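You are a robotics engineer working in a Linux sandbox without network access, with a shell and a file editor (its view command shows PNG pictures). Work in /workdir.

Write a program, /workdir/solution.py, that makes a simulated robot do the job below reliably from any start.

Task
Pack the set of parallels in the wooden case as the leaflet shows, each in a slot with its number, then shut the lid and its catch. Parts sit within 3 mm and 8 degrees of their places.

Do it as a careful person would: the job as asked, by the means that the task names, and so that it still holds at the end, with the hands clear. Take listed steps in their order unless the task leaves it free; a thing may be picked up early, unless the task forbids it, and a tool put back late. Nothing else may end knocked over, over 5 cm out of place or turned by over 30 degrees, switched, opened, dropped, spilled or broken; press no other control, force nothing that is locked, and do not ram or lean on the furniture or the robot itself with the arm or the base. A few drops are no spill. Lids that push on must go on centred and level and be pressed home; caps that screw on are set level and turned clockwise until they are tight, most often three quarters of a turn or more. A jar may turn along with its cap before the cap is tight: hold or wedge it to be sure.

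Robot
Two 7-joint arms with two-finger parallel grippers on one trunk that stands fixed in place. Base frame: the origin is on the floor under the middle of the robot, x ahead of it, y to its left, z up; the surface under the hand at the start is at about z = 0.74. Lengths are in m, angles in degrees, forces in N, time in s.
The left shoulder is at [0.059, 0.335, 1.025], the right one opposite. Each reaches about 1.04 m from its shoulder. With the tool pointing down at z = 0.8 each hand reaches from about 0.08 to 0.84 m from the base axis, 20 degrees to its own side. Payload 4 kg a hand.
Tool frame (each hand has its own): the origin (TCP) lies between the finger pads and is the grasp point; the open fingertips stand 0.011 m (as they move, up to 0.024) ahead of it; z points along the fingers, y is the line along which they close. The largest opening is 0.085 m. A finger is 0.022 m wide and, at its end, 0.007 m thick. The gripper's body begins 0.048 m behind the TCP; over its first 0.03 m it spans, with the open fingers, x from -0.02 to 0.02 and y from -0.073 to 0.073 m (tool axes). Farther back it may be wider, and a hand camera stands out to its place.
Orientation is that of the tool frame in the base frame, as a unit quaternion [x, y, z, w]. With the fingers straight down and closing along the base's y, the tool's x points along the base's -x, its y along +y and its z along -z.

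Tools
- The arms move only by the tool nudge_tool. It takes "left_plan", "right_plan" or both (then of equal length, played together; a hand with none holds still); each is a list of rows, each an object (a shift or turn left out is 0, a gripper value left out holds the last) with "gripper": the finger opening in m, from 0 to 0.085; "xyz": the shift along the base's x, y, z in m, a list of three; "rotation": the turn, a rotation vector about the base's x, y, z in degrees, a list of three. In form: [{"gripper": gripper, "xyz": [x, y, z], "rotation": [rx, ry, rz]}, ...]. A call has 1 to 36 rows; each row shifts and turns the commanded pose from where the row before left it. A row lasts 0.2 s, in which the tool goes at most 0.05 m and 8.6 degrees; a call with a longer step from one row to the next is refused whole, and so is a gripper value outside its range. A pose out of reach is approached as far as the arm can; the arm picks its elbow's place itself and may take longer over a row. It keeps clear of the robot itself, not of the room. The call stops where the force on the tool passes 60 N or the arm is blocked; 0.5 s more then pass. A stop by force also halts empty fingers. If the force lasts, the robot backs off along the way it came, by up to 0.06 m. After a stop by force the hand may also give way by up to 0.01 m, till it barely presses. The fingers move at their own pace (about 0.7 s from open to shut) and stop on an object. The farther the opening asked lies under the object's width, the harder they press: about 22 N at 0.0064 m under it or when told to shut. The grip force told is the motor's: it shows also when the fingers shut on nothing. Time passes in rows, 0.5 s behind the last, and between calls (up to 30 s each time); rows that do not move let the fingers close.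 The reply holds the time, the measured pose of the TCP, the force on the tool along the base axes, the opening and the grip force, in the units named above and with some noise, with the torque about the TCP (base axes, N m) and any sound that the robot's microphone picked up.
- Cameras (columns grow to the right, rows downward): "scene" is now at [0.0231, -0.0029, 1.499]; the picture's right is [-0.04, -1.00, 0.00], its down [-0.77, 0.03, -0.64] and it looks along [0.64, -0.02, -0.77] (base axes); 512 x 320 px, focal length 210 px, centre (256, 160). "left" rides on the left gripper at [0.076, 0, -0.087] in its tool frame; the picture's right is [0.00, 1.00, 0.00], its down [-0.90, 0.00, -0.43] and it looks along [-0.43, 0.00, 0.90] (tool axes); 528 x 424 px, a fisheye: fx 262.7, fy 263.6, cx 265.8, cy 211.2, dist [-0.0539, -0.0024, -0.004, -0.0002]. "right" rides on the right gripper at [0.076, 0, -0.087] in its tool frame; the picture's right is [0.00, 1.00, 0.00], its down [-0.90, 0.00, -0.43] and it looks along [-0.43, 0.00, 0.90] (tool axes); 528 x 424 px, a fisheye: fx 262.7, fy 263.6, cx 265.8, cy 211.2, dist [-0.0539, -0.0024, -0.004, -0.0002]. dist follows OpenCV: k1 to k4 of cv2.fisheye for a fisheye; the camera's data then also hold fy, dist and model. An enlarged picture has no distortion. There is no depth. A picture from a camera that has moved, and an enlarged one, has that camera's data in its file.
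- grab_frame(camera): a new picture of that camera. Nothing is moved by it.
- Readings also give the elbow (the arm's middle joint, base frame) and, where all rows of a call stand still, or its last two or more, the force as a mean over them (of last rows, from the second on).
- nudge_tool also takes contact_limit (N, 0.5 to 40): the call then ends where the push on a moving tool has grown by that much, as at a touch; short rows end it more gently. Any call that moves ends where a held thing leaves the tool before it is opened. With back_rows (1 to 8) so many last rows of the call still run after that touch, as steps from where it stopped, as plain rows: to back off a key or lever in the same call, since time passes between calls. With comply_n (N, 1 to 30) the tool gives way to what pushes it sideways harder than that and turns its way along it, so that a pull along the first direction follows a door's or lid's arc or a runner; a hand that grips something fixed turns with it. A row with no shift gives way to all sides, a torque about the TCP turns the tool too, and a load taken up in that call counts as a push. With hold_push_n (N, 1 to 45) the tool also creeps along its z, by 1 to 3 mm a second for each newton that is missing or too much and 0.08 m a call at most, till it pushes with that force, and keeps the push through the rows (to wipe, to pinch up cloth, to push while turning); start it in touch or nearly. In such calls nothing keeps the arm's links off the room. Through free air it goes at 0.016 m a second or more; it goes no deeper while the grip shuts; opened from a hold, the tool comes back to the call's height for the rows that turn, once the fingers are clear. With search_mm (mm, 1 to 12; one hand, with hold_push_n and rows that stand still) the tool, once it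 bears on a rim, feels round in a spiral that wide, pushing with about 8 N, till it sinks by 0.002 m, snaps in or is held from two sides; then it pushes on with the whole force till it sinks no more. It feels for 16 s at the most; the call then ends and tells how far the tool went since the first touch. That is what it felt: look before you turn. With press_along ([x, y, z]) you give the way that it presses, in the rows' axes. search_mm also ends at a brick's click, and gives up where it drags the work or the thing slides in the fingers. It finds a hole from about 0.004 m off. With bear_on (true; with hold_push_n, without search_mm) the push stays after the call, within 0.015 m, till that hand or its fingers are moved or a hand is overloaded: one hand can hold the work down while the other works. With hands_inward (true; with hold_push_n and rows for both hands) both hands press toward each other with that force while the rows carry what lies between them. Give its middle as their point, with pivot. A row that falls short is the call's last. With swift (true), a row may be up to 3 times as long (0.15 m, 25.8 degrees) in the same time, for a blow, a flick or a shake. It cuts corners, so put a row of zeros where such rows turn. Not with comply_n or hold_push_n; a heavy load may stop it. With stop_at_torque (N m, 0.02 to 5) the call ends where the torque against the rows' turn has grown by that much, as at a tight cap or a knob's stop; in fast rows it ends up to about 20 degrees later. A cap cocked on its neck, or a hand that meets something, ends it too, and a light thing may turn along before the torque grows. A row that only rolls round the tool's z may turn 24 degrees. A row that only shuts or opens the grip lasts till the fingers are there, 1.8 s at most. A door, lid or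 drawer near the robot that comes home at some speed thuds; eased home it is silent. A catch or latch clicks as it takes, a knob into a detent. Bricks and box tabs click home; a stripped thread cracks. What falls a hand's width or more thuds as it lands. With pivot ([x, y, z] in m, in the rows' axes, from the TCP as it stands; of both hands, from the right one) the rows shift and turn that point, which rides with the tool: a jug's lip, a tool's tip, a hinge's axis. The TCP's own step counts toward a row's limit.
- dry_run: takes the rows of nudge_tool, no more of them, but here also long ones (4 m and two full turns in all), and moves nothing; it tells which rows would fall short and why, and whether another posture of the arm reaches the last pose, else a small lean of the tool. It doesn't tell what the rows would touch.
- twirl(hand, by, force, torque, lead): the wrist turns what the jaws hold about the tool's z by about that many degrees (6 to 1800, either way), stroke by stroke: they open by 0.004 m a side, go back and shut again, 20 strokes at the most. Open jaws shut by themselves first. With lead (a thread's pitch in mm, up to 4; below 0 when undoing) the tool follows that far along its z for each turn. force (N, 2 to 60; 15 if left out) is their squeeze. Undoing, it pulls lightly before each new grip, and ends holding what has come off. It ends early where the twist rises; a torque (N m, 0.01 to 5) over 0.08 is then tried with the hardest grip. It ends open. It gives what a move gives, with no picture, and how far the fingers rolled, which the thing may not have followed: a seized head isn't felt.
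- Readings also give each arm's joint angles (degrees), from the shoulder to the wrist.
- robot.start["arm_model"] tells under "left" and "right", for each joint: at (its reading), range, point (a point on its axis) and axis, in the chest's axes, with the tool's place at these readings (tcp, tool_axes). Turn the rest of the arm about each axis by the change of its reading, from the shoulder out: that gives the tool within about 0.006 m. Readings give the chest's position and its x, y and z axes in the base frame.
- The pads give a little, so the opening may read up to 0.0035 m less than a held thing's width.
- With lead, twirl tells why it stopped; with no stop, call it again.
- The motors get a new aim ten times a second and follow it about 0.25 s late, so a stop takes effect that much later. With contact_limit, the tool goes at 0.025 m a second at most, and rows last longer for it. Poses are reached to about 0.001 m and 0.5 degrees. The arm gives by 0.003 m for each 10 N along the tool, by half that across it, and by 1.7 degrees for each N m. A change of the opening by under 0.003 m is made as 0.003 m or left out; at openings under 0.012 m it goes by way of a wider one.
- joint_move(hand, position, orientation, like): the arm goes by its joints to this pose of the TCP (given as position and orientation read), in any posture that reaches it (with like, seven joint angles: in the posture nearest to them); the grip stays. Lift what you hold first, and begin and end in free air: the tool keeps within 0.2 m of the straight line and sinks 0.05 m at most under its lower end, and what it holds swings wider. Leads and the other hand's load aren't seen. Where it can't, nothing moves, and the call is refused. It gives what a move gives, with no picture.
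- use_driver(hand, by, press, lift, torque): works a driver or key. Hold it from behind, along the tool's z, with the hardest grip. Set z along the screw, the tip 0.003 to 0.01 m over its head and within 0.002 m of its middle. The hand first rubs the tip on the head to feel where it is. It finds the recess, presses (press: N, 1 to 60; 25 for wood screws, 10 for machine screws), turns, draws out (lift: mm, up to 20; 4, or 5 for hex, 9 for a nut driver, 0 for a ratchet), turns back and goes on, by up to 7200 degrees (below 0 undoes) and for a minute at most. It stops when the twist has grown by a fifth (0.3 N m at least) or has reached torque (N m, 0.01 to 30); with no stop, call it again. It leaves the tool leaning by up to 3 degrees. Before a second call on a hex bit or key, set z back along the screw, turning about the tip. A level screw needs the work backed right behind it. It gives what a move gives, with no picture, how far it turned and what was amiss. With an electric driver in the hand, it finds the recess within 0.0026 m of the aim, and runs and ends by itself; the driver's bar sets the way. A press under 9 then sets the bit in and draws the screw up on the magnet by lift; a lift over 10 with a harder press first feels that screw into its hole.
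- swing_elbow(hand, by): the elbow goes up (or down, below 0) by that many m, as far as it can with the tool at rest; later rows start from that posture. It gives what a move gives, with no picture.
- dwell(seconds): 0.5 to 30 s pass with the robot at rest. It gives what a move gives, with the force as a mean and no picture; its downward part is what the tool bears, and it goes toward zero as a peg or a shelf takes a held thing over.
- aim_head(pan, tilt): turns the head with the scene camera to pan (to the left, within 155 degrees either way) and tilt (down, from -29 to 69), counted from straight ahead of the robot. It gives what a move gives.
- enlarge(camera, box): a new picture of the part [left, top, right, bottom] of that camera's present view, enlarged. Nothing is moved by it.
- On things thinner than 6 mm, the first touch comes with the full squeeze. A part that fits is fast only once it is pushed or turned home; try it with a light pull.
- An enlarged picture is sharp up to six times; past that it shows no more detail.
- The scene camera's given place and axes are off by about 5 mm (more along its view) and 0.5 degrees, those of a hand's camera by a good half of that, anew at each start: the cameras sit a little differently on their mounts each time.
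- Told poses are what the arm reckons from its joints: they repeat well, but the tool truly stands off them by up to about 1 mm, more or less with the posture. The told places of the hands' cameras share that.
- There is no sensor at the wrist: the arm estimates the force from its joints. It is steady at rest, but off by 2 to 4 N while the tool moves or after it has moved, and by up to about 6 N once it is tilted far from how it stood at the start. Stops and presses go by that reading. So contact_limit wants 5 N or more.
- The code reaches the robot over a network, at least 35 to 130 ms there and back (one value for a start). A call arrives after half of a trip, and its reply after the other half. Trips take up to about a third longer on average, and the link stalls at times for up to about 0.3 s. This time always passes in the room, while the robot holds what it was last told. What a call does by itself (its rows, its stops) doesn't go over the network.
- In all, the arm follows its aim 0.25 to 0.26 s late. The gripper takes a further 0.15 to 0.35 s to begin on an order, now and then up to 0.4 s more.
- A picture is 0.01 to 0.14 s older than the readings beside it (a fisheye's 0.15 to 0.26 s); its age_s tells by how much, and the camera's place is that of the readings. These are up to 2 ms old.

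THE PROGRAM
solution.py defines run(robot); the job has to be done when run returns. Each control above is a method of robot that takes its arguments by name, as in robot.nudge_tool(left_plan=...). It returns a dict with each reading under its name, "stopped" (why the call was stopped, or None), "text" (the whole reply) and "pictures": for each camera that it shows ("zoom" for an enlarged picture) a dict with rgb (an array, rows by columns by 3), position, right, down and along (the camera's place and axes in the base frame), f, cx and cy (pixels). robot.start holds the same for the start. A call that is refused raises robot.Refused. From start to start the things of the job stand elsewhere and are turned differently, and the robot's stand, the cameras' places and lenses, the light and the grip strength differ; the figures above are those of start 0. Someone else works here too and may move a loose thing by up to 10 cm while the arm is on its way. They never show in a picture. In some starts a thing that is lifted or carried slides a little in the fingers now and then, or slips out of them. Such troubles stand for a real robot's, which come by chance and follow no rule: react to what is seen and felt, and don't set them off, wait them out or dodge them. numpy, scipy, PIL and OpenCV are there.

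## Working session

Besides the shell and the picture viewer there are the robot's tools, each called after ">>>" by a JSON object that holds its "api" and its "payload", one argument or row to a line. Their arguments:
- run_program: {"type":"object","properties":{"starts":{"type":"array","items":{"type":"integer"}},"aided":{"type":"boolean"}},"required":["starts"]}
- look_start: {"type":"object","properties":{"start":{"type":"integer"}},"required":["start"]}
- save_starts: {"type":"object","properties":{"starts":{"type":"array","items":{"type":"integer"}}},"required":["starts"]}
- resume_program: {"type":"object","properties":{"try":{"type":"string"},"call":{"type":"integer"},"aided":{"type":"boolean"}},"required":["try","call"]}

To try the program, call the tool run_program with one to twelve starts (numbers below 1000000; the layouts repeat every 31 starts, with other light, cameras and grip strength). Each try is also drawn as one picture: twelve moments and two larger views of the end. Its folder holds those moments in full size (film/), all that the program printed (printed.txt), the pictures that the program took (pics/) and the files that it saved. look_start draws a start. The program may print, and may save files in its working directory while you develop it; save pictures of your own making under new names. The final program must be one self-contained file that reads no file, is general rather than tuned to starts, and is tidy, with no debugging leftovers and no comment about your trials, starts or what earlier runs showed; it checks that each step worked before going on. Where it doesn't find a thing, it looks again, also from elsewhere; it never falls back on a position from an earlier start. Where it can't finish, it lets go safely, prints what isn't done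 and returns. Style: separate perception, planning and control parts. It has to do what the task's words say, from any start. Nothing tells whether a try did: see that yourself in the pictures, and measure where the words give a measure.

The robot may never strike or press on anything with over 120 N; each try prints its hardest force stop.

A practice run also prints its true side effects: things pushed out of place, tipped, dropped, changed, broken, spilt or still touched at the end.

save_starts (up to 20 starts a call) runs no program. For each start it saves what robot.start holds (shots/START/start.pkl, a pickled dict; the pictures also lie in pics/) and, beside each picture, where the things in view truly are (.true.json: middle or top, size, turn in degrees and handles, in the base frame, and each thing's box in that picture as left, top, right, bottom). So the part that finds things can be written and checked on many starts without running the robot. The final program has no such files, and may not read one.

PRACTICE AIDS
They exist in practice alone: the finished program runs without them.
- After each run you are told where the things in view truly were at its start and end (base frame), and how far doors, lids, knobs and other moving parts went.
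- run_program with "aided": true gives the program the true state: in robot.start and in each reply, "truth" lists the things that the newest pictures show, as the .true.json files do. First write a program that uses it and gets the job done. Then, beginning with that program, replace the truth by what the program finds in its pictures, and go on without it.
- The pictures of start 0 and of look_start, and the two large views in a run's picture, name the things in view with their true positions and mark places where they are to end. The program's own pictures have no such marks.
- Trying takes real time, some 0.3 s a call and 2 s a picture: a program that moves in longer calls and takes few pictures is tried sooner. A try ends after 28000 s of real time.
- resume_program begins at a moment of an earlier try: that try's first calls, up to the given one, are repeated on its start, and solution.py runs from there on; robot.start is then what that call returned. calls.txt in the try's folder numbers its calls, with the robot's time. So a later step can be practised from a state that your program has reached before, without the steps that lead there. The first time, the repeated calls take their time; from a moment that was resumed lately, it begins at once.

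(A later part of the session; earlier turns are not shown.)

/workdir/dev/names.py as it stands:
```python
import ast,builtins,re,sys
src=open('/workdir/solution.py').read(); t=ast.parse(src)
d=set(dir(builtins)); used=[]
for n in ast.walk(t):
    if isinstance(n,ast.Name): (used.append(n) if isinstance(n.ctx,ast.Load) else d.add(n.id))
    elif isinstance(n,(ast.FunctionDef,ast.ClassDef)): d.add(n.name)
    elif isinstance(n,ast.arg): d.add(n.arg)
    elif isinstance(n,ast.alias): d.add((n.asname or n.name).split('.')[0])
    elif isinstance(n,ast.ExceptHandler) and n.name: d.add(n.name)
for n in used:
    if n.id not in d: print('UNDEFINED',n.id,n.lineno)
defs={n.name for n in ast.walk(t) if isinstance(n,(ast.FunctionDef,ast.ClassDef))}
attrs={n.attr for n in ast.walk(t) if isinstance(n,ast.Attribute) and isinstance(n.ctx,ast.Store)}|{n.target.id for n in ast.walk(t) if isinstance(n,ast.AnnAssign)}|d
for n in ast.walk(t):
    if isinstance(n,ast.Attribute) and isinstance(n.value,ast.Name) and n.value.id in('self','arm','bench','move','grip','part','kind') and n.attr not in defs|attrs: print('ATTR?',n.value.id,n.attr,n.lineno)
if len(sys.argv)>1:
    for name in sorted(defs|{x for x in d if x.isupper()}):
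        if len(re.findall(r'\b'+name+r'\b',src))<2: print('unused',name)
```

```bash
cd /workdir && ls src dev && wc -l src/*.py && awk 'length>110{print FILENAME": "FNR": "length}' src/*.py; cat dev/build.sh; cat dev/final.py
```

```text
dev:
build.sh
cfg.py
chk.py
drops.py
ed.py
exp1.py
exp2.py
exp3.py
exp4.py
exp5.py
exp6.py
explore_base.py
final.py
geo.py
heldtest.py
layouts.py
lib.py
log.py
metro.py
mkresume.py
mont.py
names.py
odd.py
p1.py
p2.py
p3.py
p4.py
pt.sh
rec.sh
routes.py
scenes.py
sim.py
state.py
vs.py
vv.py

src:
00_head.py
10_see.py
12_see_parts.py
20_plan.py
22_plan_moves.py
24_plan_case.py
30_arm.py
40_survey.py
50_pack.py
60_close.py
   270 src/00_head.py
   325 src/10_see.py
   450 src/12_see_parts.py
   292 src/20_plan.py
   551 src/22_plan_moves.py
   114 src/24_plan_case.py
   184 src/30_arm.py
   200 src/40_survey.py
   250 src/50_pack.py
   137 src/60_close.py
  2773 total
src/12_see_parts.py: 437: 215
src/22_plan_moves.py: 128: 136
src/24_plan_case.py: 39: 149
src/40_survey.py: 102: 137
src/40_survey.py: 197: 118
src/50_pack.py: 18: 151
src/50_pack.py: 78: 119
src/50_pack.py: 190: 178
src/60_close.py: 25: 180
#!/bin/bash
# build.sh [extra files...]: joins src/*.py (+ extras) into solution.py
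cd /workdir; cat src/*.py "$@" > solution.py; python3 -m py_compile solution.py && wc -l solution.py
python3 dev/names.py
# final.py: joins src/*.py without the log(...) statements into final/solution.py and checks it
import ast,glob,os,re,sys
src=''.join(open(f).read() for f in sorted(glob.glob('/workdir/src/*.py')))
t=ast.parse(src); drop=set()
for n in ast.walk(t):
    if isinstance(n,ast.Expr) and isinstance(n.value,ast.Call) and getattr(n.value.func,'id',None)=='log':
        drop|=set(range(n.lineno,n.end_lineno+1))
out='\n'.join(l for i,l in enumerate(src.split('\n'),1) if i not in drop).rstrip('\n')+'\n'
os.makedirs('/workdir/final',exist_ok=True); open('/workdir/final/solution.py','w').write(out)
t=ast.parse(out); L=out.split('\n'); print(len(L),'lines')
LIMIT=int(sys.argv[1]) if len(sys.argv)>1 else 110
for i,l in enumerate(L,1):
    if len(l)>LIMIT: print('LONG',i,len(l),l.strip()[:60])
    if l!=l.rstrip(): print('TRAIL',i)
if re.search(r'\blog\(|\bshow\(',re.sub(r'np\.log\(','',out)): print('LOG LEFT')
for f in ast.walk(t):
    if isinstance(f,ast.FunctionDef):
        st={n.id for n in ast.walk(f) if isinstance(n,ast.Name) and isinstance(n.ctx,ast.Store)}|{a.arg for a in f.args.args}
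        ld={n.id for n in ast.walk(f) if isinstance(n,ast.Name) and isinstance(n.ctx,ast.Load)}
        if st-ld-{'_','self'}: print('UNUSED',f.name,st-ld-{'_','self'})
names={n.name for n in ast.walk(t) if isinstance(n,(ast.FunctionDef,ast.ClassDef))}|{n.id for s in t.body if isinstance(s,ast.Assign) for n in ast.walk(s) if isinstance(n,ast.Name) and isinstance(n.ctx,ast.Store)}|{(a.asname or a.name) for n in t.body if isinstance(n,(ast.Import,ast.ImportFrom)) for a in n.names}
for name in sorted(names):
    if len(re.findall(r'\b'+name+r'\b',out))<2: print('unused',name)
```

```bash
cd /workdir && diff -r old_src_036 src | head -300
```

```text
diff -r old_src_036/00_head.py src/00_head.py
33a34
>     patience = 3                # how often the very same may happen before other parts go first
49a51,56
>     patience = np.inf
> 
> 
> class Pushed(Lost):
>     """A part has been shifted toward a place where a hand can take it."""
>     patience = 7
227a235
>     tries: int = 0          # how often a hand has set out for it
diff -r old_src_036/12_see_parts.py src/12_see_parts.py
127a128,132
> def tipped(kind, seat, side):
>     """The frame of a parallel that leans to one side as far as its slot lets it."""
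>     return seat.turned(side * SLOT_LEAN * seat.R[:, 0], seat((3 * MM - kind.height) * UP))
> 
> 
136c141
<             lying.append((seat.turned(end * SLOT_LEAN * seat.R[:, 0], foot + 3 * MM * UP), 0.6, 0.1))
---
>             lying.append((tipped(kind, seat, end), 0.6, 0.1))
394a400,415
> def seen_leans(views, bench):
>     """Each packed parallel with its frame in some close pictures: upright, or tipped in its slot."""
>     clues = [Clues(view, bench.furniture(), []) for view in views]
>     for part in bench.packed(*PARALLELS.values()):
>         seat = bench.case @ part.kind.seat(part.seat)
>         frames = [seat, tipped(part.kind, seat, -1), tipped(part.kind, seat, 1)]
>         yield part, frames[np.argmax(rate_blocks(clues, part.kind, frames) + [0.05, 0, 0])]
> 
> 
> def fallen_home(clues, bench):
>     """The blocks that the bench lacks and that show in their seats."""
>     parts = [Part(kind, bench.case @ kind.seat(seat))
>              for kind in bench.missing() for seat in bench.free_seats(kind)]
>     return [part for part in parts if rate_blocks(clues, part.kind, [part.frame])[0] > 0.2]
> 
> 
396c417,420
<     """A block that the bench lacks and some close pictures show, or None."""
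---
>     """A block that the bench lacks and some close pictures show, or None.
> 
>     A seated parallel also looks like one that leans, with the edge of a slot for its own.
>     """
416a441,442
>     seated = next(iter(fallen_home(clues, bench)), None)
>     fits = [fit for fit in fits if seated is None or abs(fit[2].R[2, 1]) < 0.2]
418c444
<         return None
---
>         return seated
diff -r old_src_036/22_plan_moves.py src/22_plan_moves.py
535a536
>     A stray that a hand has set out for in vain is shoved next.
538c539
<              if np.all(np.abs(bench.case.local(part.box().frame.p)[:2]) < CASE_HALF)]
---
>              if part.tries < 2 and np.all(np.abs(bench.case.local(part.box().frame.p)[:2]) < CASE_HALF)]
540c541,542
<     for parts in [[part] for part in first + rest if part.astray] + [[p for p in rest if not p.astray]]:
---
>     strays = [[part] for part in first + rest if part.astray and part.tries != 1]
>     for parts in strays + [[part for part in rest if not part.astray]]:
diff -r old_src_036/40_survey.py src/40_survey.py
180a181,182
>         for part, frame in seen_leans(views, bench):
>             part.frame = frame
diff -r old_src_036/50_pack.py src/50_pack.py
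192c192
<         raise Lost(nudge.part.kind, nudge.part.box().frame.p + 0.8 * gone, 'had to be pushed')
---
>         raise Pushed(nudge.part.kind, nudge.part.box().frame.p + 0.8 * gone, 'had to be pushed')
203a204
>         move.part.tries += 1
228,229c229,231
<             faults = [str(trouble) for trouble in troubles if not isinstance(trouble, Slipped)]
<             if lost is None and max(map(faults.count, faults), default=0) >= 3 or len(troubles) > 15:
---
>             texts = [str(trouble) for trouble in troubles]
>             stuck = any(texts.count(str(trouble)) >= trouble.patience for trouble in troubles)
>             if stuck and lost is None or len(troubles) > 15:
```

```bash
cd /workdir && python3 dev/final.py; dev/build.sh dev/log.py; rm -rf old_src_038; cp -r src old_src_038; cat src/00_head.py
```

```text
2741 lines
unused __call__
unused __matmul__
2804 solution.py
ATTR? arm shape 1175
"""Packs a set of parallels into its wooden case, then shuts the lid and its catch.

The order is the leaflet's: oilstone and oil bottle, then the parallels from the tallest
pair (at the hinge) to the lowest, then the lid, then the catch.

The file has four parts: what is known of the things, perception, planning and control.
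Lengths are in metres and angles in radians, but for the rows sent to the robot.
"""
import itertools
from contextlib import contextmanager
from dataclasses import dataclass, field, replace
from functools import cache, cached_property, partial

import cv2
import numpy as np
from numpy.lib.stride_tricks import sliding_window_view
from scipy.ndimage import uniform_filter
from scipy.optimize import least_squares, linear_sum_assignment
from scipy.sparse import csr_array
from scipy.sparse.csgraph import dijkstra
from scipy.spatial.transform import Rotation

MM = 0.001
DEG = np.pi / 180
UP = np.array([0.0, 0.0, 1.0])


class Hopeless(Exception):
    """It is of no use, or not safe, to go on with the job."""


class Trouble(Exception):
    """A step did not work."""
    patience = 3                # how often the very same may happen before other parts go first


class Missing(Trouble):
    """A search of the whole bench was in vain."""


class Lost(Trouble):
    """A part is no longer where it was known to be."""

    def __init__(self, kind, point, how):
        super().__init__(f'the {kind.name} {how}')
        self.kind, self.point = kind, point


class Slipped(Lost):
    """A part has left the fingers, which says nothing against the plan for it."""
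    patience = np.inf


class Pushed(Lost):
    """A part has been shifted toward a place where a hand can take it."""
    patience = 7


# ======================================================================================
# The things and the robot
# ======================================================================================
TABLE_Z = 0.74

# The case's frame: origin in the middle of the insert's top, x along the slots, y to the hinge.
CASE_HALF, INSERT_HALF = np.array([137.3, 97.3]) * MM, np.array([124.6, 89.7]) * MM
CASE_HEIGHT = 28 * MM
INSERT_Z = TABLE_Z + CASE_HEIGHT
RECESS_DEPTH = 8 * MM
SLOT_X, SLOT_PITCH, SLOT_LENGTH, SLOT_WIDTH = 73.9 * MM, 22 * MM, 101.5 * MM, 4.8 * MM
SLOT_LEAN = 7 * DEG                                     # how far a parallel can lean in its slot
SIZES = (46, 42, 38, 34, 30, 26, 22, 18)                # the slots' numbers, from the hinge on
SLOT_Y = {size: (3.5 - row) * SLOT_PITCH for row, size in enumerate(SIZES)}
POCKET_Y, POCKET_SIZE = -27.9 * MM, (17.7 * MM, 72.2 * MM)
HOLE_Y, HOLE_RADIUS = 52 * MM, 11.8 * MM
ARROW_SIZE = (6.4 * MM, 7.0 * MM)                       # the triangles beside each number
ARROWS = np.array([[side * SLOT_X + end * 21 * MM, y - 9 * MM, 0.0]
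                   for side in (-1, 1) for end in (-1, 1) for y in SLOT_Y.values()])
HINGE = np.array([0.0, 99.0, 0.3]) * MM
LID_OPEN, LID_LENGTH, LID_DEPTH, LID_WALL = 100 * DEG, 196.5 * MM, 48 * MM, 7.5 * MM
HASP_PIVOT = np.array([198.7, 18.0]) * MM               # along the lid, and up from its rim
HASP_LENGTH, HASP_WIDTH = 38 * MM, 26 * MM
HASP_OPEN, HASP_STOP = 80 * DEG, 100 * DEG

RACK_SIZE, RACK_FLOOR_Z = np.array([264.0, 70.0, 15.0]) * MM, TABLE_Z + 7 * MM
FLOORS = np.array([TABLE_Z, RACK_FLOOR_Z, TABLE_Z + RACK_SIZE[2], INSERT_Z - RECESS_DEPTH, INSERT_Z])
LEAFLET_HEIGHT, LEAFLET_LEAN = 0.305, 30 * DEG
CAP_HEIGHT, BOTTLE_SHOULDER = 15 * MM, 19 * MM          # both down from the oil bottle's top

UPPER_ARM, FOREARM, WRIST_TO_TCP = 0.4208, 0.3143, 0.3095
FINGER_WIDTH, FULL_OPENING = 22 * MM, 85 * MM
CAMERA_PLACE = np.array([0.0763, 0.0, -0.0866])         # in the tool's frame
CAMERA_AXES = np.array([[0.0, -0.9026, -0.4305], [1.0, 0.0, 0.0], [0.0, -0.4305, 0.9026]])


def unit(v):
    return v / np.linalg.norm(v, axis=-1, keepdims=True)


def wrap(angle, period=2 * np.pi):
    return (angle + period / 2) % period - period / 2


def turn(vector):
    """The rotation matrix of a rotation vector, or of several."""
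    return Rotation.from_rotvec(vector).as_matrix()


def level_distance(a, b):
    return np.linalg.norm(a[:2] - b[:2])


def azimuth(v):
    return np.arctan2(v[..., 1], v[..., 0])


def heading(angle):
    return np.array([np.cos(angle), np.sin(angle), 0.0])


def upturn(way):
    """The least turn, as a rotation vector, that makes a direction point up."""
    return np.cross(way, UP) / np.sinc(np.arccos(np.clip(way[2], -1, 1)) / np.pi)


@dataclass
class Frame:
    """A rigid frame: its origin, and its axes as columns."""
    p: np.ndarray
    R: np.ndarray = field(default_factory=lambda: np.eye(3))

    @staticmethod
    def level(x, y, z, yaw=0.0):
        return Frame(np.array([x, y, z], float), turn(yaw * UP))

    @property
    def yaw(self):
        return azimuth(self.R[:, 0])

    def __call__(self, points):
        return self.p + np.asarray(points) @ self.R.T

    def local(self, points):
        return (np.asarray(points) - self.p) @ self.R

    def __matmul__(self, other):
        return Frame(self(other.p), self.R @ other.R)

    def inverse(self):
        return Frame(-self.p @ self.R, self.R.T)

    def shifted(self, by):
        return Frame(self.p + by, self.R)

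    def turned(self, vector, about):
        spin = turn(vector)
        return Frame(about + spin @ (self.p - about), spin @ self.R)


@dataclass
class Box:
    frame: Frame
    half: np.ndarray

    @staticmethod
    def spanning(frame, low, high):
        low, high = np.array(low, float), np.array(high, float)
        return Box(frame @ Frame((low + high) / 2), np.abs(high - low) / 2)

    def grown(self, by):
        return Box(self.frame, self.half + by)

    def distance(self, points):
        d = np.abs(self.frame.local(points)) - self.half
        return np.linalg.norm(np.maximum(d, 0), axis=-1) + np.minimum(d.max(axis=-1), 0)

    def entry(self, eye, ways):
        """At what multiple of each way a sight line from the eye enters the box; infinite if never."""
        start, ways = self.frame.local(eye), ways @ self.frame.R + 1e-12
        near, far = (-start - np.sign(ways) * self.half) / ways, (np.sign(ways) * self.half - start) / ways
        near, far = np.maximum(near.max(axis=-1), 0), far.min(axis=-1)
        return np.where(near < far, near, np.inf)

    def hides(self, eye, points):
        return self.entry(eye, points - eye) < 1

    def points(self, step=np.inf):
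        """Its corners, or points all through it."""
        ticks = [np.linspace(-h, h, int(2 * h / step) + 2) for h in self.half]
        return self.frame(np.array(list(itertools.product(*ticks))))


@dataclass(frozen=True)
class Kind:
    """A kind of part. Its frame has the origin in the middle of its top, and x along it."""
    name: str
    size: tuple             # length, width and height
    top: tuple              # length and width of the top face
    seats: tuple            # x, y and turn of its places in the case
    colours: tuple
    bevel: float = 0.0      # how far inside its true edges it seems to end
    is_round: bool = False

    @property
    def height(self):
        return self.size[2]

    def box(self, frame):
        return Box(frame @ Frame(-self.height / 2 * UP), np.array(self.size) / 2)

    def seat(self, k):
        x, y, yaw = self.seats[k]
        return Frame.level(x, y, self.height - RECESS_DEPTH, yaw)


STONE = Kind('oilstone', (70 * MM, 16 * MM, 20 * MM), (70 * MM, 16 * MM),
             ((0, POCKET_Y, np.pi / 2),), ('stone', 'glare'), 0.35 * MM)
BOTTLE = Kind('oil bottle', (22 * MM, 22 * MM, 44 * MM), (12.4 * MM, 12.4 * MM),
              ((0, HOLE_Y, 0),), ('cap', 'oil'), is_round=True)
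PARALLELS = {size: Kind(f'{size} mm parallel', (100 * MM, 4 * MM, size * MM), (100 * MM, 4 * MM),
                        ((-SLOT_X, y, 0), (SLOT_X, y, 0)), ('steel',), 0.15 * MM)
             for size, y in SLOT_Y.items()}
ALL_KINDS = (STONE, BOTTLE, *PARALLELS.values())

# How much redder and bluer than the green bench top things are, as logarithms.
HUES = {'bench': (0.0, 0.0), 'insert': (0.12, 0.13), 'steel': (0.24, 0.08), 'rack': (-0.05, 0.5),
        'wood': (0.48, -0.25), 'stone': (0.85, -0.28), 'cap': (0.8, 0.03), 'oil': (0.68, -0.58)}


@dataclass(eq=False)
class Part:
    kind: Kind
    frame: Frame
    seat: int = None        # which of its kind's seats it is packed in
    astray: bool = False    # whether it had to be searched for
    tries: int = 0          # how often a hand has set out for it

    def box(self):
        return self.kind.box(self.frame)


def case_box(case):
    return Box.spanning(case, np.r_[-CASE_HALF, -CASE_HEIGHT], np.r_[CASE_HALF, 0])


def lid_frame(case, angle):
    """The lid opened by `angle`: origin on the hinge, axes like the case's when it is shut."""
    return case @ Frame(HINGE, turn([-angle, 0.0, 0.0]))


def hasp_frame(case, lid, angle):
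    """The hasp raised by `angle` from the lid's front: origin on its pivot, -y along it."""
    pivot = np.array([0.0, -HASP_PIVOT[0], HASP_PIVOT[1]])
    return lid_frame(case, lid) @ Frame(pivot, turn([np.pi / 2 - angle, 0.0, 0.0]))


def tip_reach(opening):
    """How far the fingertips stand ahead of the TCP; they swing back as the fingers open."""
    link, out = 57.2 * MM, opening / 2 - 5 * MM
    return 24 * MM - 0.93 * (link - np.sqrt(link ** 2 - out ** 2))


def finger_boxes(tool, opening):
    """The two fingers, the links behind them and the palm."""
    gap, tip = opening / 2 / MM + 0.3, tip_reach(opening) / MM
    spans = np.array([[[-12, gap, tip - 40], [12, gap + 14, tip + 1]],
                      [[-20, gap, -80], [20, gap + 40, tip - 40]],
                      [[-20, 0, -80], [20, 40, -50]]]) * MM
    return [Box.spanning(tool @ Frame.level(0, 0, 0, side), *span) for side in (0, np.pi) for span in spans]
```

>>> {"api": "run_program", "payload": {
  "starts": [270,280,281,282,283,284,285,286,287,288,289,290]
}}

```text
start 270: the program ran to its end; ended at 837 s after 419 calls; force stops 0; side effects: none; picture: runs/038_start270/film.png
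truly, at the start (base frame, m): wooden case middle [0.694, -0.005, 0.754], turned 87.0 degrees; steel parallel middle [0.486, 0.295, 0.76], turned -90.0 degrees; steel parallel middle [0.518, 0.295, 0.756], turned -90.0 degrees; steel parallel middle [0.55, 0.295, 0.766], turned -90.0 degrees; steel parallel middle [0.582, 0.295, 0.758], turned -90.0 degrees; steel parallel middle [0.614, 0.295, 0.764], turned -90.0 degrees; steel parallel middle [0.646, 0.295, 0.77], turned -90.0 degrees; steel parallel middle [0.678, 0.295, 0.762], turned -90.0 degrees; steel parallel middle [0.71, 0.295, 0.768], turned -90.0 degrees; steel parallel middle [0.486, -0.245, 0.758], turned -90.0 degrees; steel parallel middle [0.518, -0.245, 0.762], turned -90.0 degrees; steel parallel middle [0.55, -0.245, 0.756], turned -90.0 degrees; steel parallel middle [0.582, -0.245, 0.768], turned -90.0 degrees; steel parallel middle [0.614, -0.245, 0.76], turned -90.0 degrees; steel parallel middle [0.646, -0.245, 0.766], turned -90.0 degrees; steel parallel middle [0.678, -0.245, 0.77], turned -90.0 degrees
truly, at the end (base frame, m): wooden case middle [0.597, -0.004, 0.754], turned 88.0 degrees; steel parallel middle [0.631, 0.068, 0.773], turned -93.0 degrees; steel parallel middle [0.675, 0.066, 0.769], turned -92.0 degrees; steel parallel middle [0.559, -0.076, 0.779], turned -92.0 degrees; steel parallel middle [0.653, 0.067, 0.771], turned -93.0 degrees; steel parallel middle [0.587, 0.07, 0.777], turned -92.0 degrees; steel parallel middle [0.515, -0.075, 0.783], turned -93.0 degrees; steel parallel middle [0.609, 0.069, 0.775], turned -92.0 degrees; steel parallel middle [0.537, -0.076, 0.781], turned -93.0 degrees; steel parallel middle [0.603, -0.077, 0.775], turned -92.0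 degrees; steel parallel middle [0.669, -0.08, 0.769], turned -92.0 degrees; steel parallel middle [0.543, 0.074, 0.781], turned -92.0 degrees; steel parallel middle [0.625, -0.078, 0.773], turned -92.0 degrees; steel parallel middle [0.565, 0.073, 0.779], turned -92.0 degrees; steel parallel middle [0.521, 0.075, 0.783], turned -92.0 degrees; steel parallel middle [0.581, -0.076, 0.777], turned -92.0 degrees

start 280: the program ran to its end; ended at 839 s after 432 calls; force stops 0; side effects: none; picture: runs/038_start280/film.png
truly, at the start (base frame, m): wooden case middle [0.679, -0.017, 0.754], turned 82.0 degrees; steel parallel middle [0.536, 0.245, 0.76], turned -90.0 degrees; steel parallel middle [0.568, 0.245, 0.756], turned -90.0 degrees; steel parallel middle [0.6, 0.245, 0.766], turned -90.0 degrees; steel parallel middle [0.632, 0.245, 0.758], turned -90.0 degrees; steel parallel middle [0.664, 0.245, 0.764], turned -90.0 degrees; steel parallel middle [0.696, 0.245, 0.77], turned -90.0 degrees; steel parallel middle [0.728, 0.245, 0.762], turned -90.0 degrees; steel parallel middle [0.76, 0.245, 0.768], turned -90.0 degrees; steel parallel middle [0.536, -0.295, 0.758], turned -90.0 degrees; steel parallel middle [0.568, -0.295, 0.762], turned -90.0 degrees; steel parallel middle [0.6, -0.295, 0.756], turned -90.0 degrees; steel parallel middle [0.632, -0.295, 0.768], turned -90.0 degrees; steel parallel middle [0.664, -0.295, 0.76], turned -90.0 degrees; steel parallel middle [0.696, -0.295, 0.766], turned -90.0 degrees; steel parallel middle [0.728, -0.295, 0.77], turned -90.0 degrees
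truly, at the end (base frame, m): wooden case middle [0.606, -0.016, 0.754], turned 82.0 degrees; steel parallel middle [0.647, 0.052, 0.773], turned -98.0 degrees; steel parallel middle [0.69, 0.045, 0.769], turned -98.0 degrees; steel parallel middle [0.56, -0.085, 0.779], turned -98.0 degrees; steel parallel middle [0.669, 0.049, 0.771], turned -98.0 degrees; steel parallel middle [0.603, 0.058, 0.777], turned -98.0 degrees; steel parallel middle [0.517, -0.079, 0.783], turned -98.0 degrees; steel parallel middle [0.625, 0.055, 0.775], turned -98.0 degrees; steel parallel middle [0.538, -0.082, 0.781], turned -98.0 degrees; steel parallel middle [0.647, -0.096, 0.771], turned -98.0 degrees; steel parallel middle [0.604, -0.09, 0.775], turned -98.0 degrees; steel parallel middle [0.669, -0.099, 0.769], turned -98.0 degrees; steel parallel middle [0.56, 0.066, 0.781], turned -98.0 degrees; steel parallel middle [0.625, -0.093, 0.773], turned -98.0 degrees; steel parallel middle [0.582, 0.063, 0.779], turned -98.0 degrees; steel parallel middle [0.539, 0.069, 0.783], turned -98.0 degrees
Trouble: the oilstone is not where it was.

start 281: the program ran to its end; ended at 828 s after 425 calls; force stops 0; side effects: none; picture: runs/038_start281/film.png
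truly, at the start (base frame, m): wooden case middle [0.676, 0.027, 0.754], turned 79.0 degrees; steel parallel middle [0.486, 0.295, 0.76], turned -90.0 degrees; steel parallel middle [0.518, 0.295, 0.756], turned -90.0 degrees; steel parallel middle [0.55, 0.295, 0.766], turned -90.0 degrees; steel parallel middle [0.582, 0.295, 0.758], turned -90.0 degrees; steel parallel middle [0.614, 0.295, 0.764], turned -90.0 degrees; steel parallel middle [0.646, 0.295, 0.77], turned -90.0 degrees; steel parallel middle [0.678, 0.295, 0.762], turned -90.0 degrees; steel parallel middle [0.71, 0.295, 0.768], turned -90.0 degrees; steel parallel middle [0.486, -0.245, 0.758], turned -90.0 degrees; steel parallel middle [0.518, -0.245, 0.762], turned -90.0 degrees; steel parallel middle [0.55, -0.245, 0.756], turned -90.0 degrees; steel parallel middle [0.582, -0.245, 0.768], turned -90.0 degrees; steel parallel middle [0.614, -0.245, 0.76], turned -90.0 degrees; steel parallel middle [0.646, -0.245, 0.766], turned -90.0 degrees; steel parallel middle [0.678, -0.245, 0.77], turned -90.0 degrees
truly, at the end (base frame, m): wooden case middle [0.626, 0.028, 0.754], turned 79.0 degrees; steel parallel middle [0.671, 0.095, 0.773], turned 79.0 degrees; steel parallel middle [0.713, 0.085, 0.769], turned -102.0 degrees; steel parallel middle [0.606, 0.107, 0.779], turned 79.0 degrees; steel parallel middle [0.692, 0.09, 0.771], turned -101.0 degrees; steel parallel middle [0.627, 0.103, 0.777], turned -101.0 degrees; steel parallel middle [0.533, -0.029, 0.783], turned -102.0 degrees; steel parallel middle [0.649, 0.098, 0.775], turned -101.0 degrees; steel parallel middle [0.584, 0.112, 0.781], turned -101.0 degrees; steel parallel middle [0.62, -0.045, 0.775], turned -102.0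 degrees; steel parallel middle [0.684, -0.059, 0.769], turned -101.0 degrees; steel parallel middle [0.555, -0.032, 0.781], turned -101.0 degrees; steel parallel middle [0.641, -0.049, 0.773], turned -101.0 degrees; steel parallel middle [0.577, -0.036, 0.779], turned -101.0 degrees; steel parallel middle [0.563, 0.117, 0.783], turned -101.0 degrees; steel parallel middle [0.598, -0.041, 0.777], turned -101.0 degrees
Trouble: the 30 mm parallel slipped out of the fingers.

start 282: the program ran to its end; ended at 864 s after 412 calls; force stops 0; side effects: none; picture: runs/038_start282/film.png
truly, at the start (base frame, m): wooden case middle [0.68, 0.015, 0.754], turned 36.0 degrees; steel parallel middle [0.486, 0.295, 0.76], turned -90.0 degrees; steel parallel middle [0.518, 0.295, 0.756], turned -90.0 degrees; steel parallel middle [0.55, 0.295, 0.766], turned -90.0 degrees; steel parallel middle [0.582, 0.295, 0.758], turned -90.0 degrees; steel parallel middle [0.614, 0.295, 0.764], turned -90.0 degrees; steel parallel middle [0.646, 0.295, 0.77], turned -90.0 degrees; steel parallel middle [0.678, 0.295, 0.762], turned -90.0 degrees; steel parallel middle [0.71, 0.295, 0.768], turned -90.0 degrees; steel parallel middle [0.486, -0.245, 0.758], turned -90.0 degrees; steel parallel middle [0.518, -0.245, 0.762], turned -90.0 degrees; steel parallel middle [0.55, -0.245, 0.756], turned -90.0 degrees; steel parallel middle [0.582, -0.245, 0.768], turned -90.0 degrees; steel parallel middle [0.614, -0.245, 0.76], turned -90.0 degrees; steel parallel middle [0.646, -0.245, 0.766], turned -90.0 degrees; steel parallel middle [0.678, -0.245, 0.77], turned -90.0 degrees
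truly, at the end (base frame, m): wooden case middle [0.658, 0.015, 0.754], turned 35.0 degrees; steel parallel middle [0.616, -0.052, 0.773], turned 35.0 degrees; steel parallel middle [0.639, -0.089, 0.769], turned 35.0 degrees; steel parallel middle [0.699, 0.087, 0.779], turned 35.0 degrees; steel parallel middle [0.603, -0.034, 0.775], turned -145.0 degrees; steel parallel middle [0.762, -0.003, 0.769], turned -145.0 degrees; steel parallel middle [0.565, 0.02, 0.781], turned -145.0 degrees; steel parallel middle [0.737, 0.033, 0.773], turned -145.0 degrees; steel parallel middle [0.578, 0.002, 0.779], turned -145.0 degrees; steel parallel middle [0.553, 0.038, 0.783], turned -145.0 degrees; steel parallel middle [0.59, -0.016, 0.777], turned -145.0 degrees; deburring stone middle [0.673, -0.005, 0.77], turned 35.0 degrees; light module middle [0.513, -0.5, 0.761], turned -90.0 degrees; light module middle [0.513, -0.59, 0.761], turned -90.0 degrees; light module middle [0.608, -0.5, 0.761], turned -90.0 degrees; light module middle [0.608, -0.59, 0.761], turned -90.0 degrees

start 283: the program ran to its end; ended at 1057 s after 509 calls; force stops 0; side effects: none; picture: runs/038_start283/film.png
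truly, at the start (base frame, m): wooden case middle [0.733, -0.042, 0.754], turned 87.0 degrees; steel parallel middle [0.486, 0.245, 0.76], turned -90.0 degrees; steel parallel middle [0.518, 0.245, 0.756], turned -90.0 degrees; steel parallel middle [0.55, 0.245, 0.766], turned -90.0 degrees; steel parallel middle [0.582, 0.245, 0.758], turned -90.0 degrees; steel parallel middle [0.614, 0.245, 0.764], turned -90.0 degrees; steel parallel middle [0.646, 0.245, 0.77], turned -90.0 degrees; steel parallel middle [0.678, 0.245, 0.762], turned -90.0 degrees; steel parallel middle [0.71, 0.245, 0.768], turned -90.0 degrees; steel parallel middle [0.486, -0.295, 0.758], turned -90.0 degrees; steel parallel middle [0.518, -0.295, 0.762], turned -90.0 degrees; steel parallel middle [0.55, -0.295, 0.756], turned -90.0 degrees; steel parallel middle [0.582, -0.295, 0.768], turned -90.0 degrees; steel parallel middle [0.614, -0.295, 0.76], turned -90.0 degrees; steel parallel middle [0.646, -0.295, 0.766], turned -90.0 degrees; steel parallel middle [0.678, -0.295, 0.77], turned -90.0 degrees
truly, at the end (base frame, m): wooden case middle [0.585, -0.041, 0.754], turned 87.0 degrees; steel parallel middle [0.619, 0.031, 0.773], turned -93.0 degrees; steel parallel middle [0.663, 0.028, 0.769], turned -93.0 degrees; steel parallel middle [0.545, -0.113, 0.779], turned -93.0 degrees; steel parallel middle [0.633, -0.118, 0.771], turned -93.0 degrees; steel parallel middle [0.575, 0.033, 0.777], turned -93.0 degrees; steel parallel middle [0.501, -0.111, 0.783], turned -93.0 degrees; steel parallel middle [0.597, 0.032, 0.775], turned -93.0 degrees; steel parallel middle [0.523, -0.112, 0.781], turned -93.0 degrees; steel parallel middle [0.655, -0.118, 0.769], turned -93.0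 degrees; steel parallel middle [0.531, 0.037, 0.781], turned -93.0 degrees; steel parallel middle [0.611, -0.115, 0.773], turned -93.0 degrees; steel parallel middle [0.553, 0.036, 0.779], turned -93.0 degrees; steel parallel middle [0.509, 0.038, 0.783], turned -93.0 degrees; steel parallel middle [0.567, -0.113, 0.777], turned -93.0 degrees; oil phial middle [0.531, -0.038, 0.782], turned -15.0 degrees
Trouble: the 38 mm parallel slipped out of the fingers.
Trouble: the 38 mm parallel did not come between the fingers.
Trouble: the 18 mm parallel slipped out of the fingers.

start 284: the program ran to its end; ended at 972 s after 449 calls; force stops 0; side effects: none; picture: runs/038_start284/film.png
truly, at the start (base frame, m): wooden case middle [0.692, 0.086, 0.754], turned 178.0 degrees; steel parallel middle [0.536, 0.345, 0.76], turned -90.0 degrees; steel parallel middle [0.568, 0.345, 0.756], turned -90.0 degrees; steel parallel middle [0.6, 0.345, 0.766], turned -90.0 degrees; steel parallel middle [0.632, 0.345, 0.758], turned -90.0 degrees; steel parallel middle [0.664, 0.345, 0.764], turned -90.0 degrees; steel parallel middle [0.696, 0.345, 0.77], turned -90.0 degrees; steel parallel middle [0.728, 0.345, 0.762], turned -90.0 degrees; steel parallel middle [0.76, 0.345, 0.768], turned -90.0 degrees; steel parallel middle [0.536, -0.195, 0.758], turned -90.0 degrees; steel parallel middle [0.568, -0.195, 0.762], turned -90.0 degrees; steel parallel middle [0.6, -0.195, 0.756], turned -90.0 degrees; steel parallel middle [0.632, -0.195, 0.768], turned -90.0 degrees; steel parallel middle [0.664, -0.195, 0.76], turned -90.0 degrees; steel parallel middle [0.696, -0.195, 0.766], turned -90.0 degrees; steel parallel middle [0.728, -0.195,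 0.77], turned -90.0 degrees
truly, at the end (base frame, m): wooden case middle [0.692, 0.086, 0.754], turned 178.0 degrees; steel parallel middle [0.766, 0.115, 0.773], turned 178.0 degrees; steel parallel middle [0.768, 0.159, 0.769], turned 178.0 degrees; steel parallel middle [0.765, 0.048, 0.779], turned 178.0 degrees; steel parallel middle [0.768, 0.137, 0.771], turned 178.0 degrees; steel parallel middle [0.765, 0.071, 0.777], turned 178.0 degrees; steel parallel middle [0.764, 0.004, 0.783], turned 178.0 degrees; steel parallel middle [0.765, 0.092, 0.775], turned 178.0 degrees; steel parallel middle [0.765, 0.026, 0.781], turned 178.0 degrees; steel parallel middle [0.619, 0.096, 0.775], turned 178.0 degrees; steel parallel middle [0.617, 0.03, 0.781], turned -2.0 degrees; steel parallel middle [0.616, 0.009, 0.783], turned 178.0 degrees; oil phial middle [0.691, 0.031, 0.782], turned -63.0 degrees; deburring stone middle [0.692, 0.11, 0.77], turned 178.0 degrees; light module middle [0.563, -0.45, 0.761], turned -90.0 degrees; light module middle [0.563, -0.54, 0.761], turned -90.0 degrees
Trouble: the 30 mm parallel slipped out of the fingers.
Trouble: the 30 mm parallel had to be pushed.

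start 285: the program ran to its end; ended at 850 s after 400 calls; force stops 0; side effects: none; picture: runs/038_start285/film.png
truly, at the start (base frame, m): wooden case middle [0.669, -0.057, 0.754], turned -2.0 degrees; steel parallel middle [0.486, 0.295, 0.76], turned -90.0 degrees; steel parallel middle [0.518, 0.295, 0.756], turned -90.0 degrees; steel parallel middle [0.55, 0.295, 0.766], turned -90.0 degrees; steel parallel middle [0.582, 0.295, 0.758], turned -90.0 degrees; steel parallel middle [0.614, 0.295, 0.764], turned -90.0 degrees; steel parallel middle [0.646, 0.295, 0.77], turned -90.0 degrees; steel parallel middle [0.678, 0.295, 0.762], turned -90.0 degrees; steel parallel middle [0.71, 0.295, 0.768], turned -90.0 degrees; steel parallel middle [0.486, -0.245, 0.758], turned -90.0 degrees; steel parallel middle [0.518, -0.245, 0.762], turned -90.0 degrees; steel parallel middle [0.55, -0.245, 0.756], turned -90.0 degrees; steel parallel middle [0.582, -0.245, 0.768], turned -90.0 degrees; steel parallel middle [0.614, -0.245, 0.76], turned -90.0 degrees; steel parallel middle [0.646, -0.245, 0.766], turned -90.0 degrees; steel parallel middle [0.678, -0.245, 0.77], turned -90.0 degrees
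truly, at the end (base frame, m): wooden case middle [0.669, -0.057, 0.754], turned -2.0 degrees; steel parallel middle [0.595, -0.084, 0.773], turned -2.0 degrees; steel parallel middle [0.593, -0.128, 0.769], turned -2.0 degrees; steel parallel middle [0.598, -0.019, 0.779], turned -2.0 degrees; steel parallel middle [0.594, -0.106, 0.771], turned -2.0 degrees; steel parallel middle [0.597, -0.04, 0.777], turned -2.0 degrees; steel parallel middle [0.747, 0.019, 0.783], turned -2.0 degrees; steel parallel middle [0.596, -0.062, 0.775], turned -2.0 degrees; steel parallel middle [0.746, -0.002, 0.781], turned -2.0 degrees; steel parallel middle [0.743, -0.068, 0.775], turned 178.0 degrees; steel parallel middle [0.741, -0.134, 0.769], turned 178.0 degrees; steel parallel middle [0.599, 0.004, 0.781], turned 178.0 degrees; steel parallel middle [0.743, -0.09, 0.773], turned 178.0 degrees; steel parallel middle [0.744, -0.024, 0.779], turned 178.0 degrees; steel parallel middle [0.599, 0.025, 0.783], turned 178.0 degrees; steel parallel middle [0.743, -0.046, 0.777], turned 178.0 degrees

start 286: the program ran to its end; ended at 982 s after 455 calls; force stops 0; side effects: none; picture: runs/038_start286/film.png
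truly, at the start (base frame, m): wooden case middle [0.62, 0.006, 0.754], turned -12.0 degrees; steel parallel middle [0.486, 0.295, 0.76], turned -90.0 degrees; steel parallel middle [0.518, 0.295, 0.756], turned -90.0 degrees; steel parallel middle [0.55, 0.295, 0.766], turned -90.0 degrees; steel parallel middle [0.582, 0.295, 0.758], turned -90.0 degrees; steel parallel middle [0.614, 0.295, 0.764], turned -90.0 degrees; steel parallel middle [0.646, 0.295, 0.77], turned -90.0 degrees; steel parallel middle [0.678, 0.295, 0.762], turned -90.0 degrees; steel parallel middle [0.71, 0.295, 0.768], turned -90.0 degrees; steel parallel middle [0.486, -0.245, 0.758], turned -90.0 degrees; steel parallel middle [0.518, -0.245, 0.762], turned -90.0 degrees; steel parallel middle [0.55, -0.245, 0.756], turned -90.0 degrees; steel parallel middle [0.582, -0.245, 0.768], turned -90.0 degrees; steel parallel middle [0.614, -0.245, 0.76], turned -90.0 degrees; steel parallel middle [0.646, -0.245, 0.766], turned -90.0 degrees; steel parallel middle [0.678, -0.245, 0.77], turned -90.0 degrees
truly, at the end (base frame, m): wooden case middle [0.621, 0.006, 0.754], turned -12.0 degrees; steel parallel middle [0.701, 0.026, 0.779], turned -12.0 degrees; steel parallel middle [0.538, -0.031, 0.771], turned 168.0 degrees; steel parallel middle [0.697, 0.005, 0.777], turned -12.0 degrees; steel parallel middle [0.71, 0.069, 0.783], turned -12.0 degrees; steel parallel middle [0.547, 0.012, 0.775], turned -12.0 degrees; steel parallel middle [0.705, 0.047, 0.781], turned -12.0 degrees; steel parallel middle [0.692, -0.017, 0.775], turned 169.0 degrees; steel parallel middle [0.679, -0.082, 0.769], turned 168.0 degrees; steel parallel middle [0.56, 0.077, 0.781], turned 168.0 degrees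; steel parallel middle [0.686, -0.038, 0.773], turned -12.0 degrees; steel parallel middle [0.556, 0.056, 0.779], turned 168.0 degrees; steel parallel middle [0.565, 0.099, 0.783], turned 168.0 degrees; steel parallel middle [0.552, 0.034, 0.777], turned 169.0 degrees; oil phial middle [0.632, 0.059, 0.782], turned 134.0 degrees; deburring stone middle [0.615, -0.019, 0.77], turned -11.0 degrees
Trouble: the 26 mm parallel slipped out of the fingers.
Trouble: the 26 mm parallel slipped out of the fingers.
Trouble: the 26 mm parallel slipped out of the fingers.

start 287: the program ran to its end; ended at 964 s after 442 calls; force stops 0; side effects: none; picture: runs/038_start287/film.png
truly, at the start (base frame, m): wooden case middle [0.722, -0.113, 0.754], turned 150.0 degrees; steel parallel middle [0.486, 0.195, 0.76], turned -90.0 degrees; steel parallel middle [0.518, 0.195, 0.756], turned -90.0 degrees; steel parallel middle [0.55, 0.195, 0.766], turned -90.0 degrees; steel parallel middle [0.582, 0.195, 0.758], turned -90.0 degrees; steel parallel middle [0.614, 0.195, 0.764], turned -90.0 degrees; steel parallel middle [0.646, 0.195, 0.77], turned -90.0 degrees; steel parallel middle [0.678, 0.195, 0.762], turned -90.0 degrees; steel parallel middle [0.71, 0.195, 0.768], turned -90.0 degrees; steel parallel middle [0.486, -0.345, 0.758], turned -90.0 degrees; steel parallel middle [0.518, -0.345, 0.762], turned -90.0 degrees; steel parallel middle [0.55, -0.345, 0.756], turned -90.0 degrees; steel parallel middle [0.582, -0.345, 0.768], turned -90.0 degrees; steel parallel middle [0.614, -0.345, 0.76], turned -90.0 degrees; steel parallel middle [0.646, -0.345, 0.766], turned -90.0 degrees; steel parallel middle [0.678, -0.345, 0.77], turned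 -90.0 degrees
truly, at the end (base frame, m): wooden case middle [0.697, -0.086, 0.754], turned 151.0 degrees; steel parallel middle [0.647, -0.023, 0.773], turned -29.0 degrees; steel parallel middle [0.799, -0.058, 0.769], turned -30.0 degrees; steel parallel middle [0.614, -0.081, 0.779], turned -29.0 degrees; steel parallel middle [0.659, -0.005, 0.771], turned -30.0 degrees; steel parallel middle [0.625, -0.061, 0.777], turned -29.0 degrees; steel parallel middle [0.594, -0.119, 0.783], turned -30.0 degrees; steel parallel middle [0.637, -0.043, 0.775], turned -29.0 degrees; steel parallel middle [0.605, -0.1, 0.781], turned -29.0 degrees; oil phial middle [0.671, -0.134, 0.782], turned -42.0 degrees; deburring stone middle [0.709, -0.063, 0.77], turned 151.0 degrees; light module middle [0.513, -0.6, 0.761], turned -90.0 degrees; guide bar middle [0.603, 0.509, 0.746], turned 0.0 degrees; light module middle [0.608, -0.6, 0.761], turned -90.0 degrees; light module middle [0.513, -0.69, 0.761], turned -90.0 degrees; guide bar middle [0.603, 0.561, 0.746], turned 0.0 degrees
Trouble: the oil bottle is not where it was.
Trouble: the oilstone had to be pushed.

start 288: the program ran to its end; ended at 830 s after 394 calls; force stops 0; side effects: none; picture: runs/038_start288/film.png
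truly, at the start (base frame, m): wooden case middle [0.62, 0.037, 0.754], turned -172.0 degrees; steel parallel middle [0.486, 0.295, 0.76], turned -90.0 degrees; steel parallel middle [0.518, 0.295, 0.756], turned -90.0 degrees; steel parallel middle [0.55, 0.295, 0.766], turned -90.0 degrees; steel parallel middle [0.582, 0.295, 0.758], turned -90.0 degrees; steel parallel middle [0.614, 0.295, 0.764], turned -90.0 degrees; steel parallel middle [0.646, 0.295, 0.77], turned -90.0 degrees; steel parallel middle [0.678, 0.295, 0.762], turned -90.0 degrees; steel parallel middle [0.71, 0.295, 0.768], turned -90.0 degrees; steel parallel middle [0.486, -0.245, 0.758], turned -90.0 degrees; steel parallel middle [0.518, -0.245, 0.762], turned -90.0 degrees; steel parallel middle [0.55, -0.245, 0.756], turned -90.0 degrees; steel parallel middle [0.582, -0.245, 0.768], turned -90.0 degrees; steel parallel middle [0.614, -0.245, 0.76], turned -90.0 degrees; steel parallel middle [0.646, -0.245, 0.766], turned -90.0 degrees; steel parallel middle [0.678, -0.245, 0.77], turned -90.0 degrees
truly, at the end (base frame, m): wooden case middle [0.62, 0.037, 0.754], turned -172.0 degrees; steel parallel middle [0.69, 0.077, 0.773], turned 8.0 degrees; steel parallel middle [0.684, 0.121, 0.769], turned 8.0 degrees; steel parallel middle [0.553, -0.009, 0.779], turned 8.0 degrees; steel parallel middle [0.687, 0.099, 0.771], turned 8.0 degrees; steel parallel middle [0.696, 0.034, 0.777], turned 8.0 degrees; steel parallel middle [0.559, -0.052, 0.783], turned 8.0 degrees; steel parallel middle [0.692, 0.055, 0.775], turned 8.0 degrees; steel parallel middle [0.703, -0.01, 0.781], turned 8.0 degrees; oil phial middle [0.629, -0.016, 0.782], turned 139.0 degrees; deburring stone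 middle [0.617, 0.063, 0.77], turned 8.0 degrees; light module middle [0.513, -0.5, 0.761], turned -90.0 degrees; light module middle [0.513, -0.59, 0.761], turned -90.0 degrees; light module middle [0.608, -0.5, 0.761], turned -90.0 degrees; light module middle [0.608, -0.59, 0.761], turned -90.0 degrees; terminal housing middle [0.513, -0.68, 0.761], turned -90.0 degrees

start 289: the program ran to its end; ended at 886 s after 419 calls; force stops 0; side effects: none; picture: runs/038_start289/film.png
truly, at the start (base frame, m): wooden case middle [0.684, -0.003, 0.754], turned 165.0 degrees; steel parallel middle [0.486, 0.295, 0.76], turned -90.0 degrees; steel parallel middle [0.518, 0.295, 0.756], turned -90.0 degrees; steel parallel middle [0.55, 0.295, 0.766], turned -90.0 degrees; steel parallel middle [0.582, 0.295, 0.758], turned -90.0 degrees; steel parallel middle [0.614, 0.295, 0.764], turned -90.0 degrees; steel parallel middle [0.646, 0.295, 0.77], turned -90.0 degrees; steel parallel middle [0.678, 0.295, 0.762], turned -90.0 degrees; steel parallel middle [0.71, 0.295, 0.768], turned -90.0 degrees; steel parallel middle [0.486, -0.245, 0.758], turned -90.0 degrees; steel parallel middle [0.518, -0.245, 0.762], turned -90.0 degrees; steel parallel middle [0.55, -0.245, 0.756], turned -90.0 degrees; steel parallel middle [0.582, -0.245, 0.768], turned -90.0 degrees; steel parallel middle [0.614, -0.245, 0.76], turned -90.0 degrees; steel parallel middle [0.646, -0.245, 0.766], turned -90.0 degrees; steel parallel middle [0.678, -0.245, 0.77], turned -90.0 degrees
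truly, at the end (base frame, m): wooden case middle [0.663, -0.003, 0.754], turned 167.0 degrees; steel parallel middle [0.741, 0.011, 0.773], turned -13.0 degrees; steel parallel middle [0.751, 0.053, 0.769], turned -13.0 degrees; steel parallel middle [0.584, -0.021, 0.779], turned -13.0 degrees; steel parallel middle [0.746, 0.032, 0.771], turned -13.0 degrees; steel parallel middle [0.589, 0.0, 0.777], turned -13.0 degrees; steel parallel middle [0.718, -0.097, 0.783], turned -13.0 degrees; steel parallel middle [0.736, -0.011, 0.775], turned -13.0 degrees; steel parallel middle [0.579, -0.043, 0.781], turned -13.0 degrees; deburring stone middle [0.669, 0.021, 0.77], turned 168.0 degrees; light module middle [0.513, -0.5, 0.761], turned -90.0 degrees; light module middle [0.513, -0.59, 0.761], turned -90.0 degrees; light module middle [0.608, -0.5, 0.761], turned -90.0 degrees; light module middle [0.608, -0.59, 0.761], turned -90.0 degrees; terminal housing middle [0.513, -0.68, 0.761], turned -90.0 degrees; guide bar middle [0.603, 0.609, 0.746], turned 0.0 degrees

start 290: the program ran to its end; ended at 935 s after 419 calls; force stops 0; side effects: none; picture: runs/038_start290/film.png
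truly, at the start (base frame, m): wooden case middle [0.616, 0.033, 0.754], turned 170.0 degrees; steel parallel middle [0.486, 0.345, 0.76], turned -90.0 degrees; steel parallel middle [0.518, 0.345, 0.756], turned -90.0 degrees; steel parallel middle [0.55, 0.345, 0.766], turned -90.0 degrees; steel parallel middle [0.582, 0.345, 0.758], turned -90.0 degrees; steel parallel middle [0.614, 0.345, 0.764], turned -90.0 degrees; steel parallel middle [0.646, 0.345, 0.77], turned -90.0 degrees; steel parallel middle [0.678, 0.345, 0.762], turned -90.0 degrees; steel parallel middle [0.71, 0.345, 0.768], turned -90.0 degrees; steel parallel middle [0.486, -0.195, 0.758], turned -90.0 degrees; steel parallel middle [0.518, -0.195, 0.762], turned -90.0 degrees; steel parallel middle [0.55, -0.195, 0.756], turned -90.0 degrees; steel parallel middle [0.582, -0.195, 0.768], turned -90.0 degrees; steel parallel middle [0.614, -0.195, 0.76], turned -90.0 degrees; steel parallel middle [0.646, -0.195, 0.766], turned -90.0 degrees; steel parallel middle [0.678, -0.195, 0.77], turned -90.0 degrees
truly, at the end (base frame, m): wooden case middle [0.616, 0.033, 0.754], turned 170.0 degrees; steel parallel middle [0.694, 0.051, 0.773], turned 170.0 degrees; steel parallel middle [0.703, 0.094, 0.769], turned 170.0 degrees; steel parallel middle [0.538, 0.01, 0.779], turned 170.0 degrees; steel parallel middle [0.699, 0.072, 0.771], turned 170.0 degrees; steel parallel middle [0.542, 0.032, 0.777], turned 170.0 degrees; steel parallel middle [0.677, -0.058, 0.783], turned 170.0 degrees; steel parallel middle [0.692, 0.029, 0.775], turned 170.0 degrees; steel parallel middle [0.534, -0.011, 0.781], turned 170.0 degrees; oil phial middle [0.608, -0.021, 0.782], turned 131.0 degrees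; deburring stone middle [0.621, 0.057, 0.77], turned -10.0 degrees; light module middle [0.513, -0.45, 0.761], turned -90.0 degrees; light module middle [0.513, -0.54, 0.761], turned -90.0 degrees; terminal housing middle [0.513, -0.63, 0.761], turned -90.0 degrees; light module middle [0.608, -0.45, 0.761], turned -90.0 degrees; light module middle [0.608, -0.54, 0.761], turned -90.0 degrees
Trouble: the oilstone is not where it was.
```

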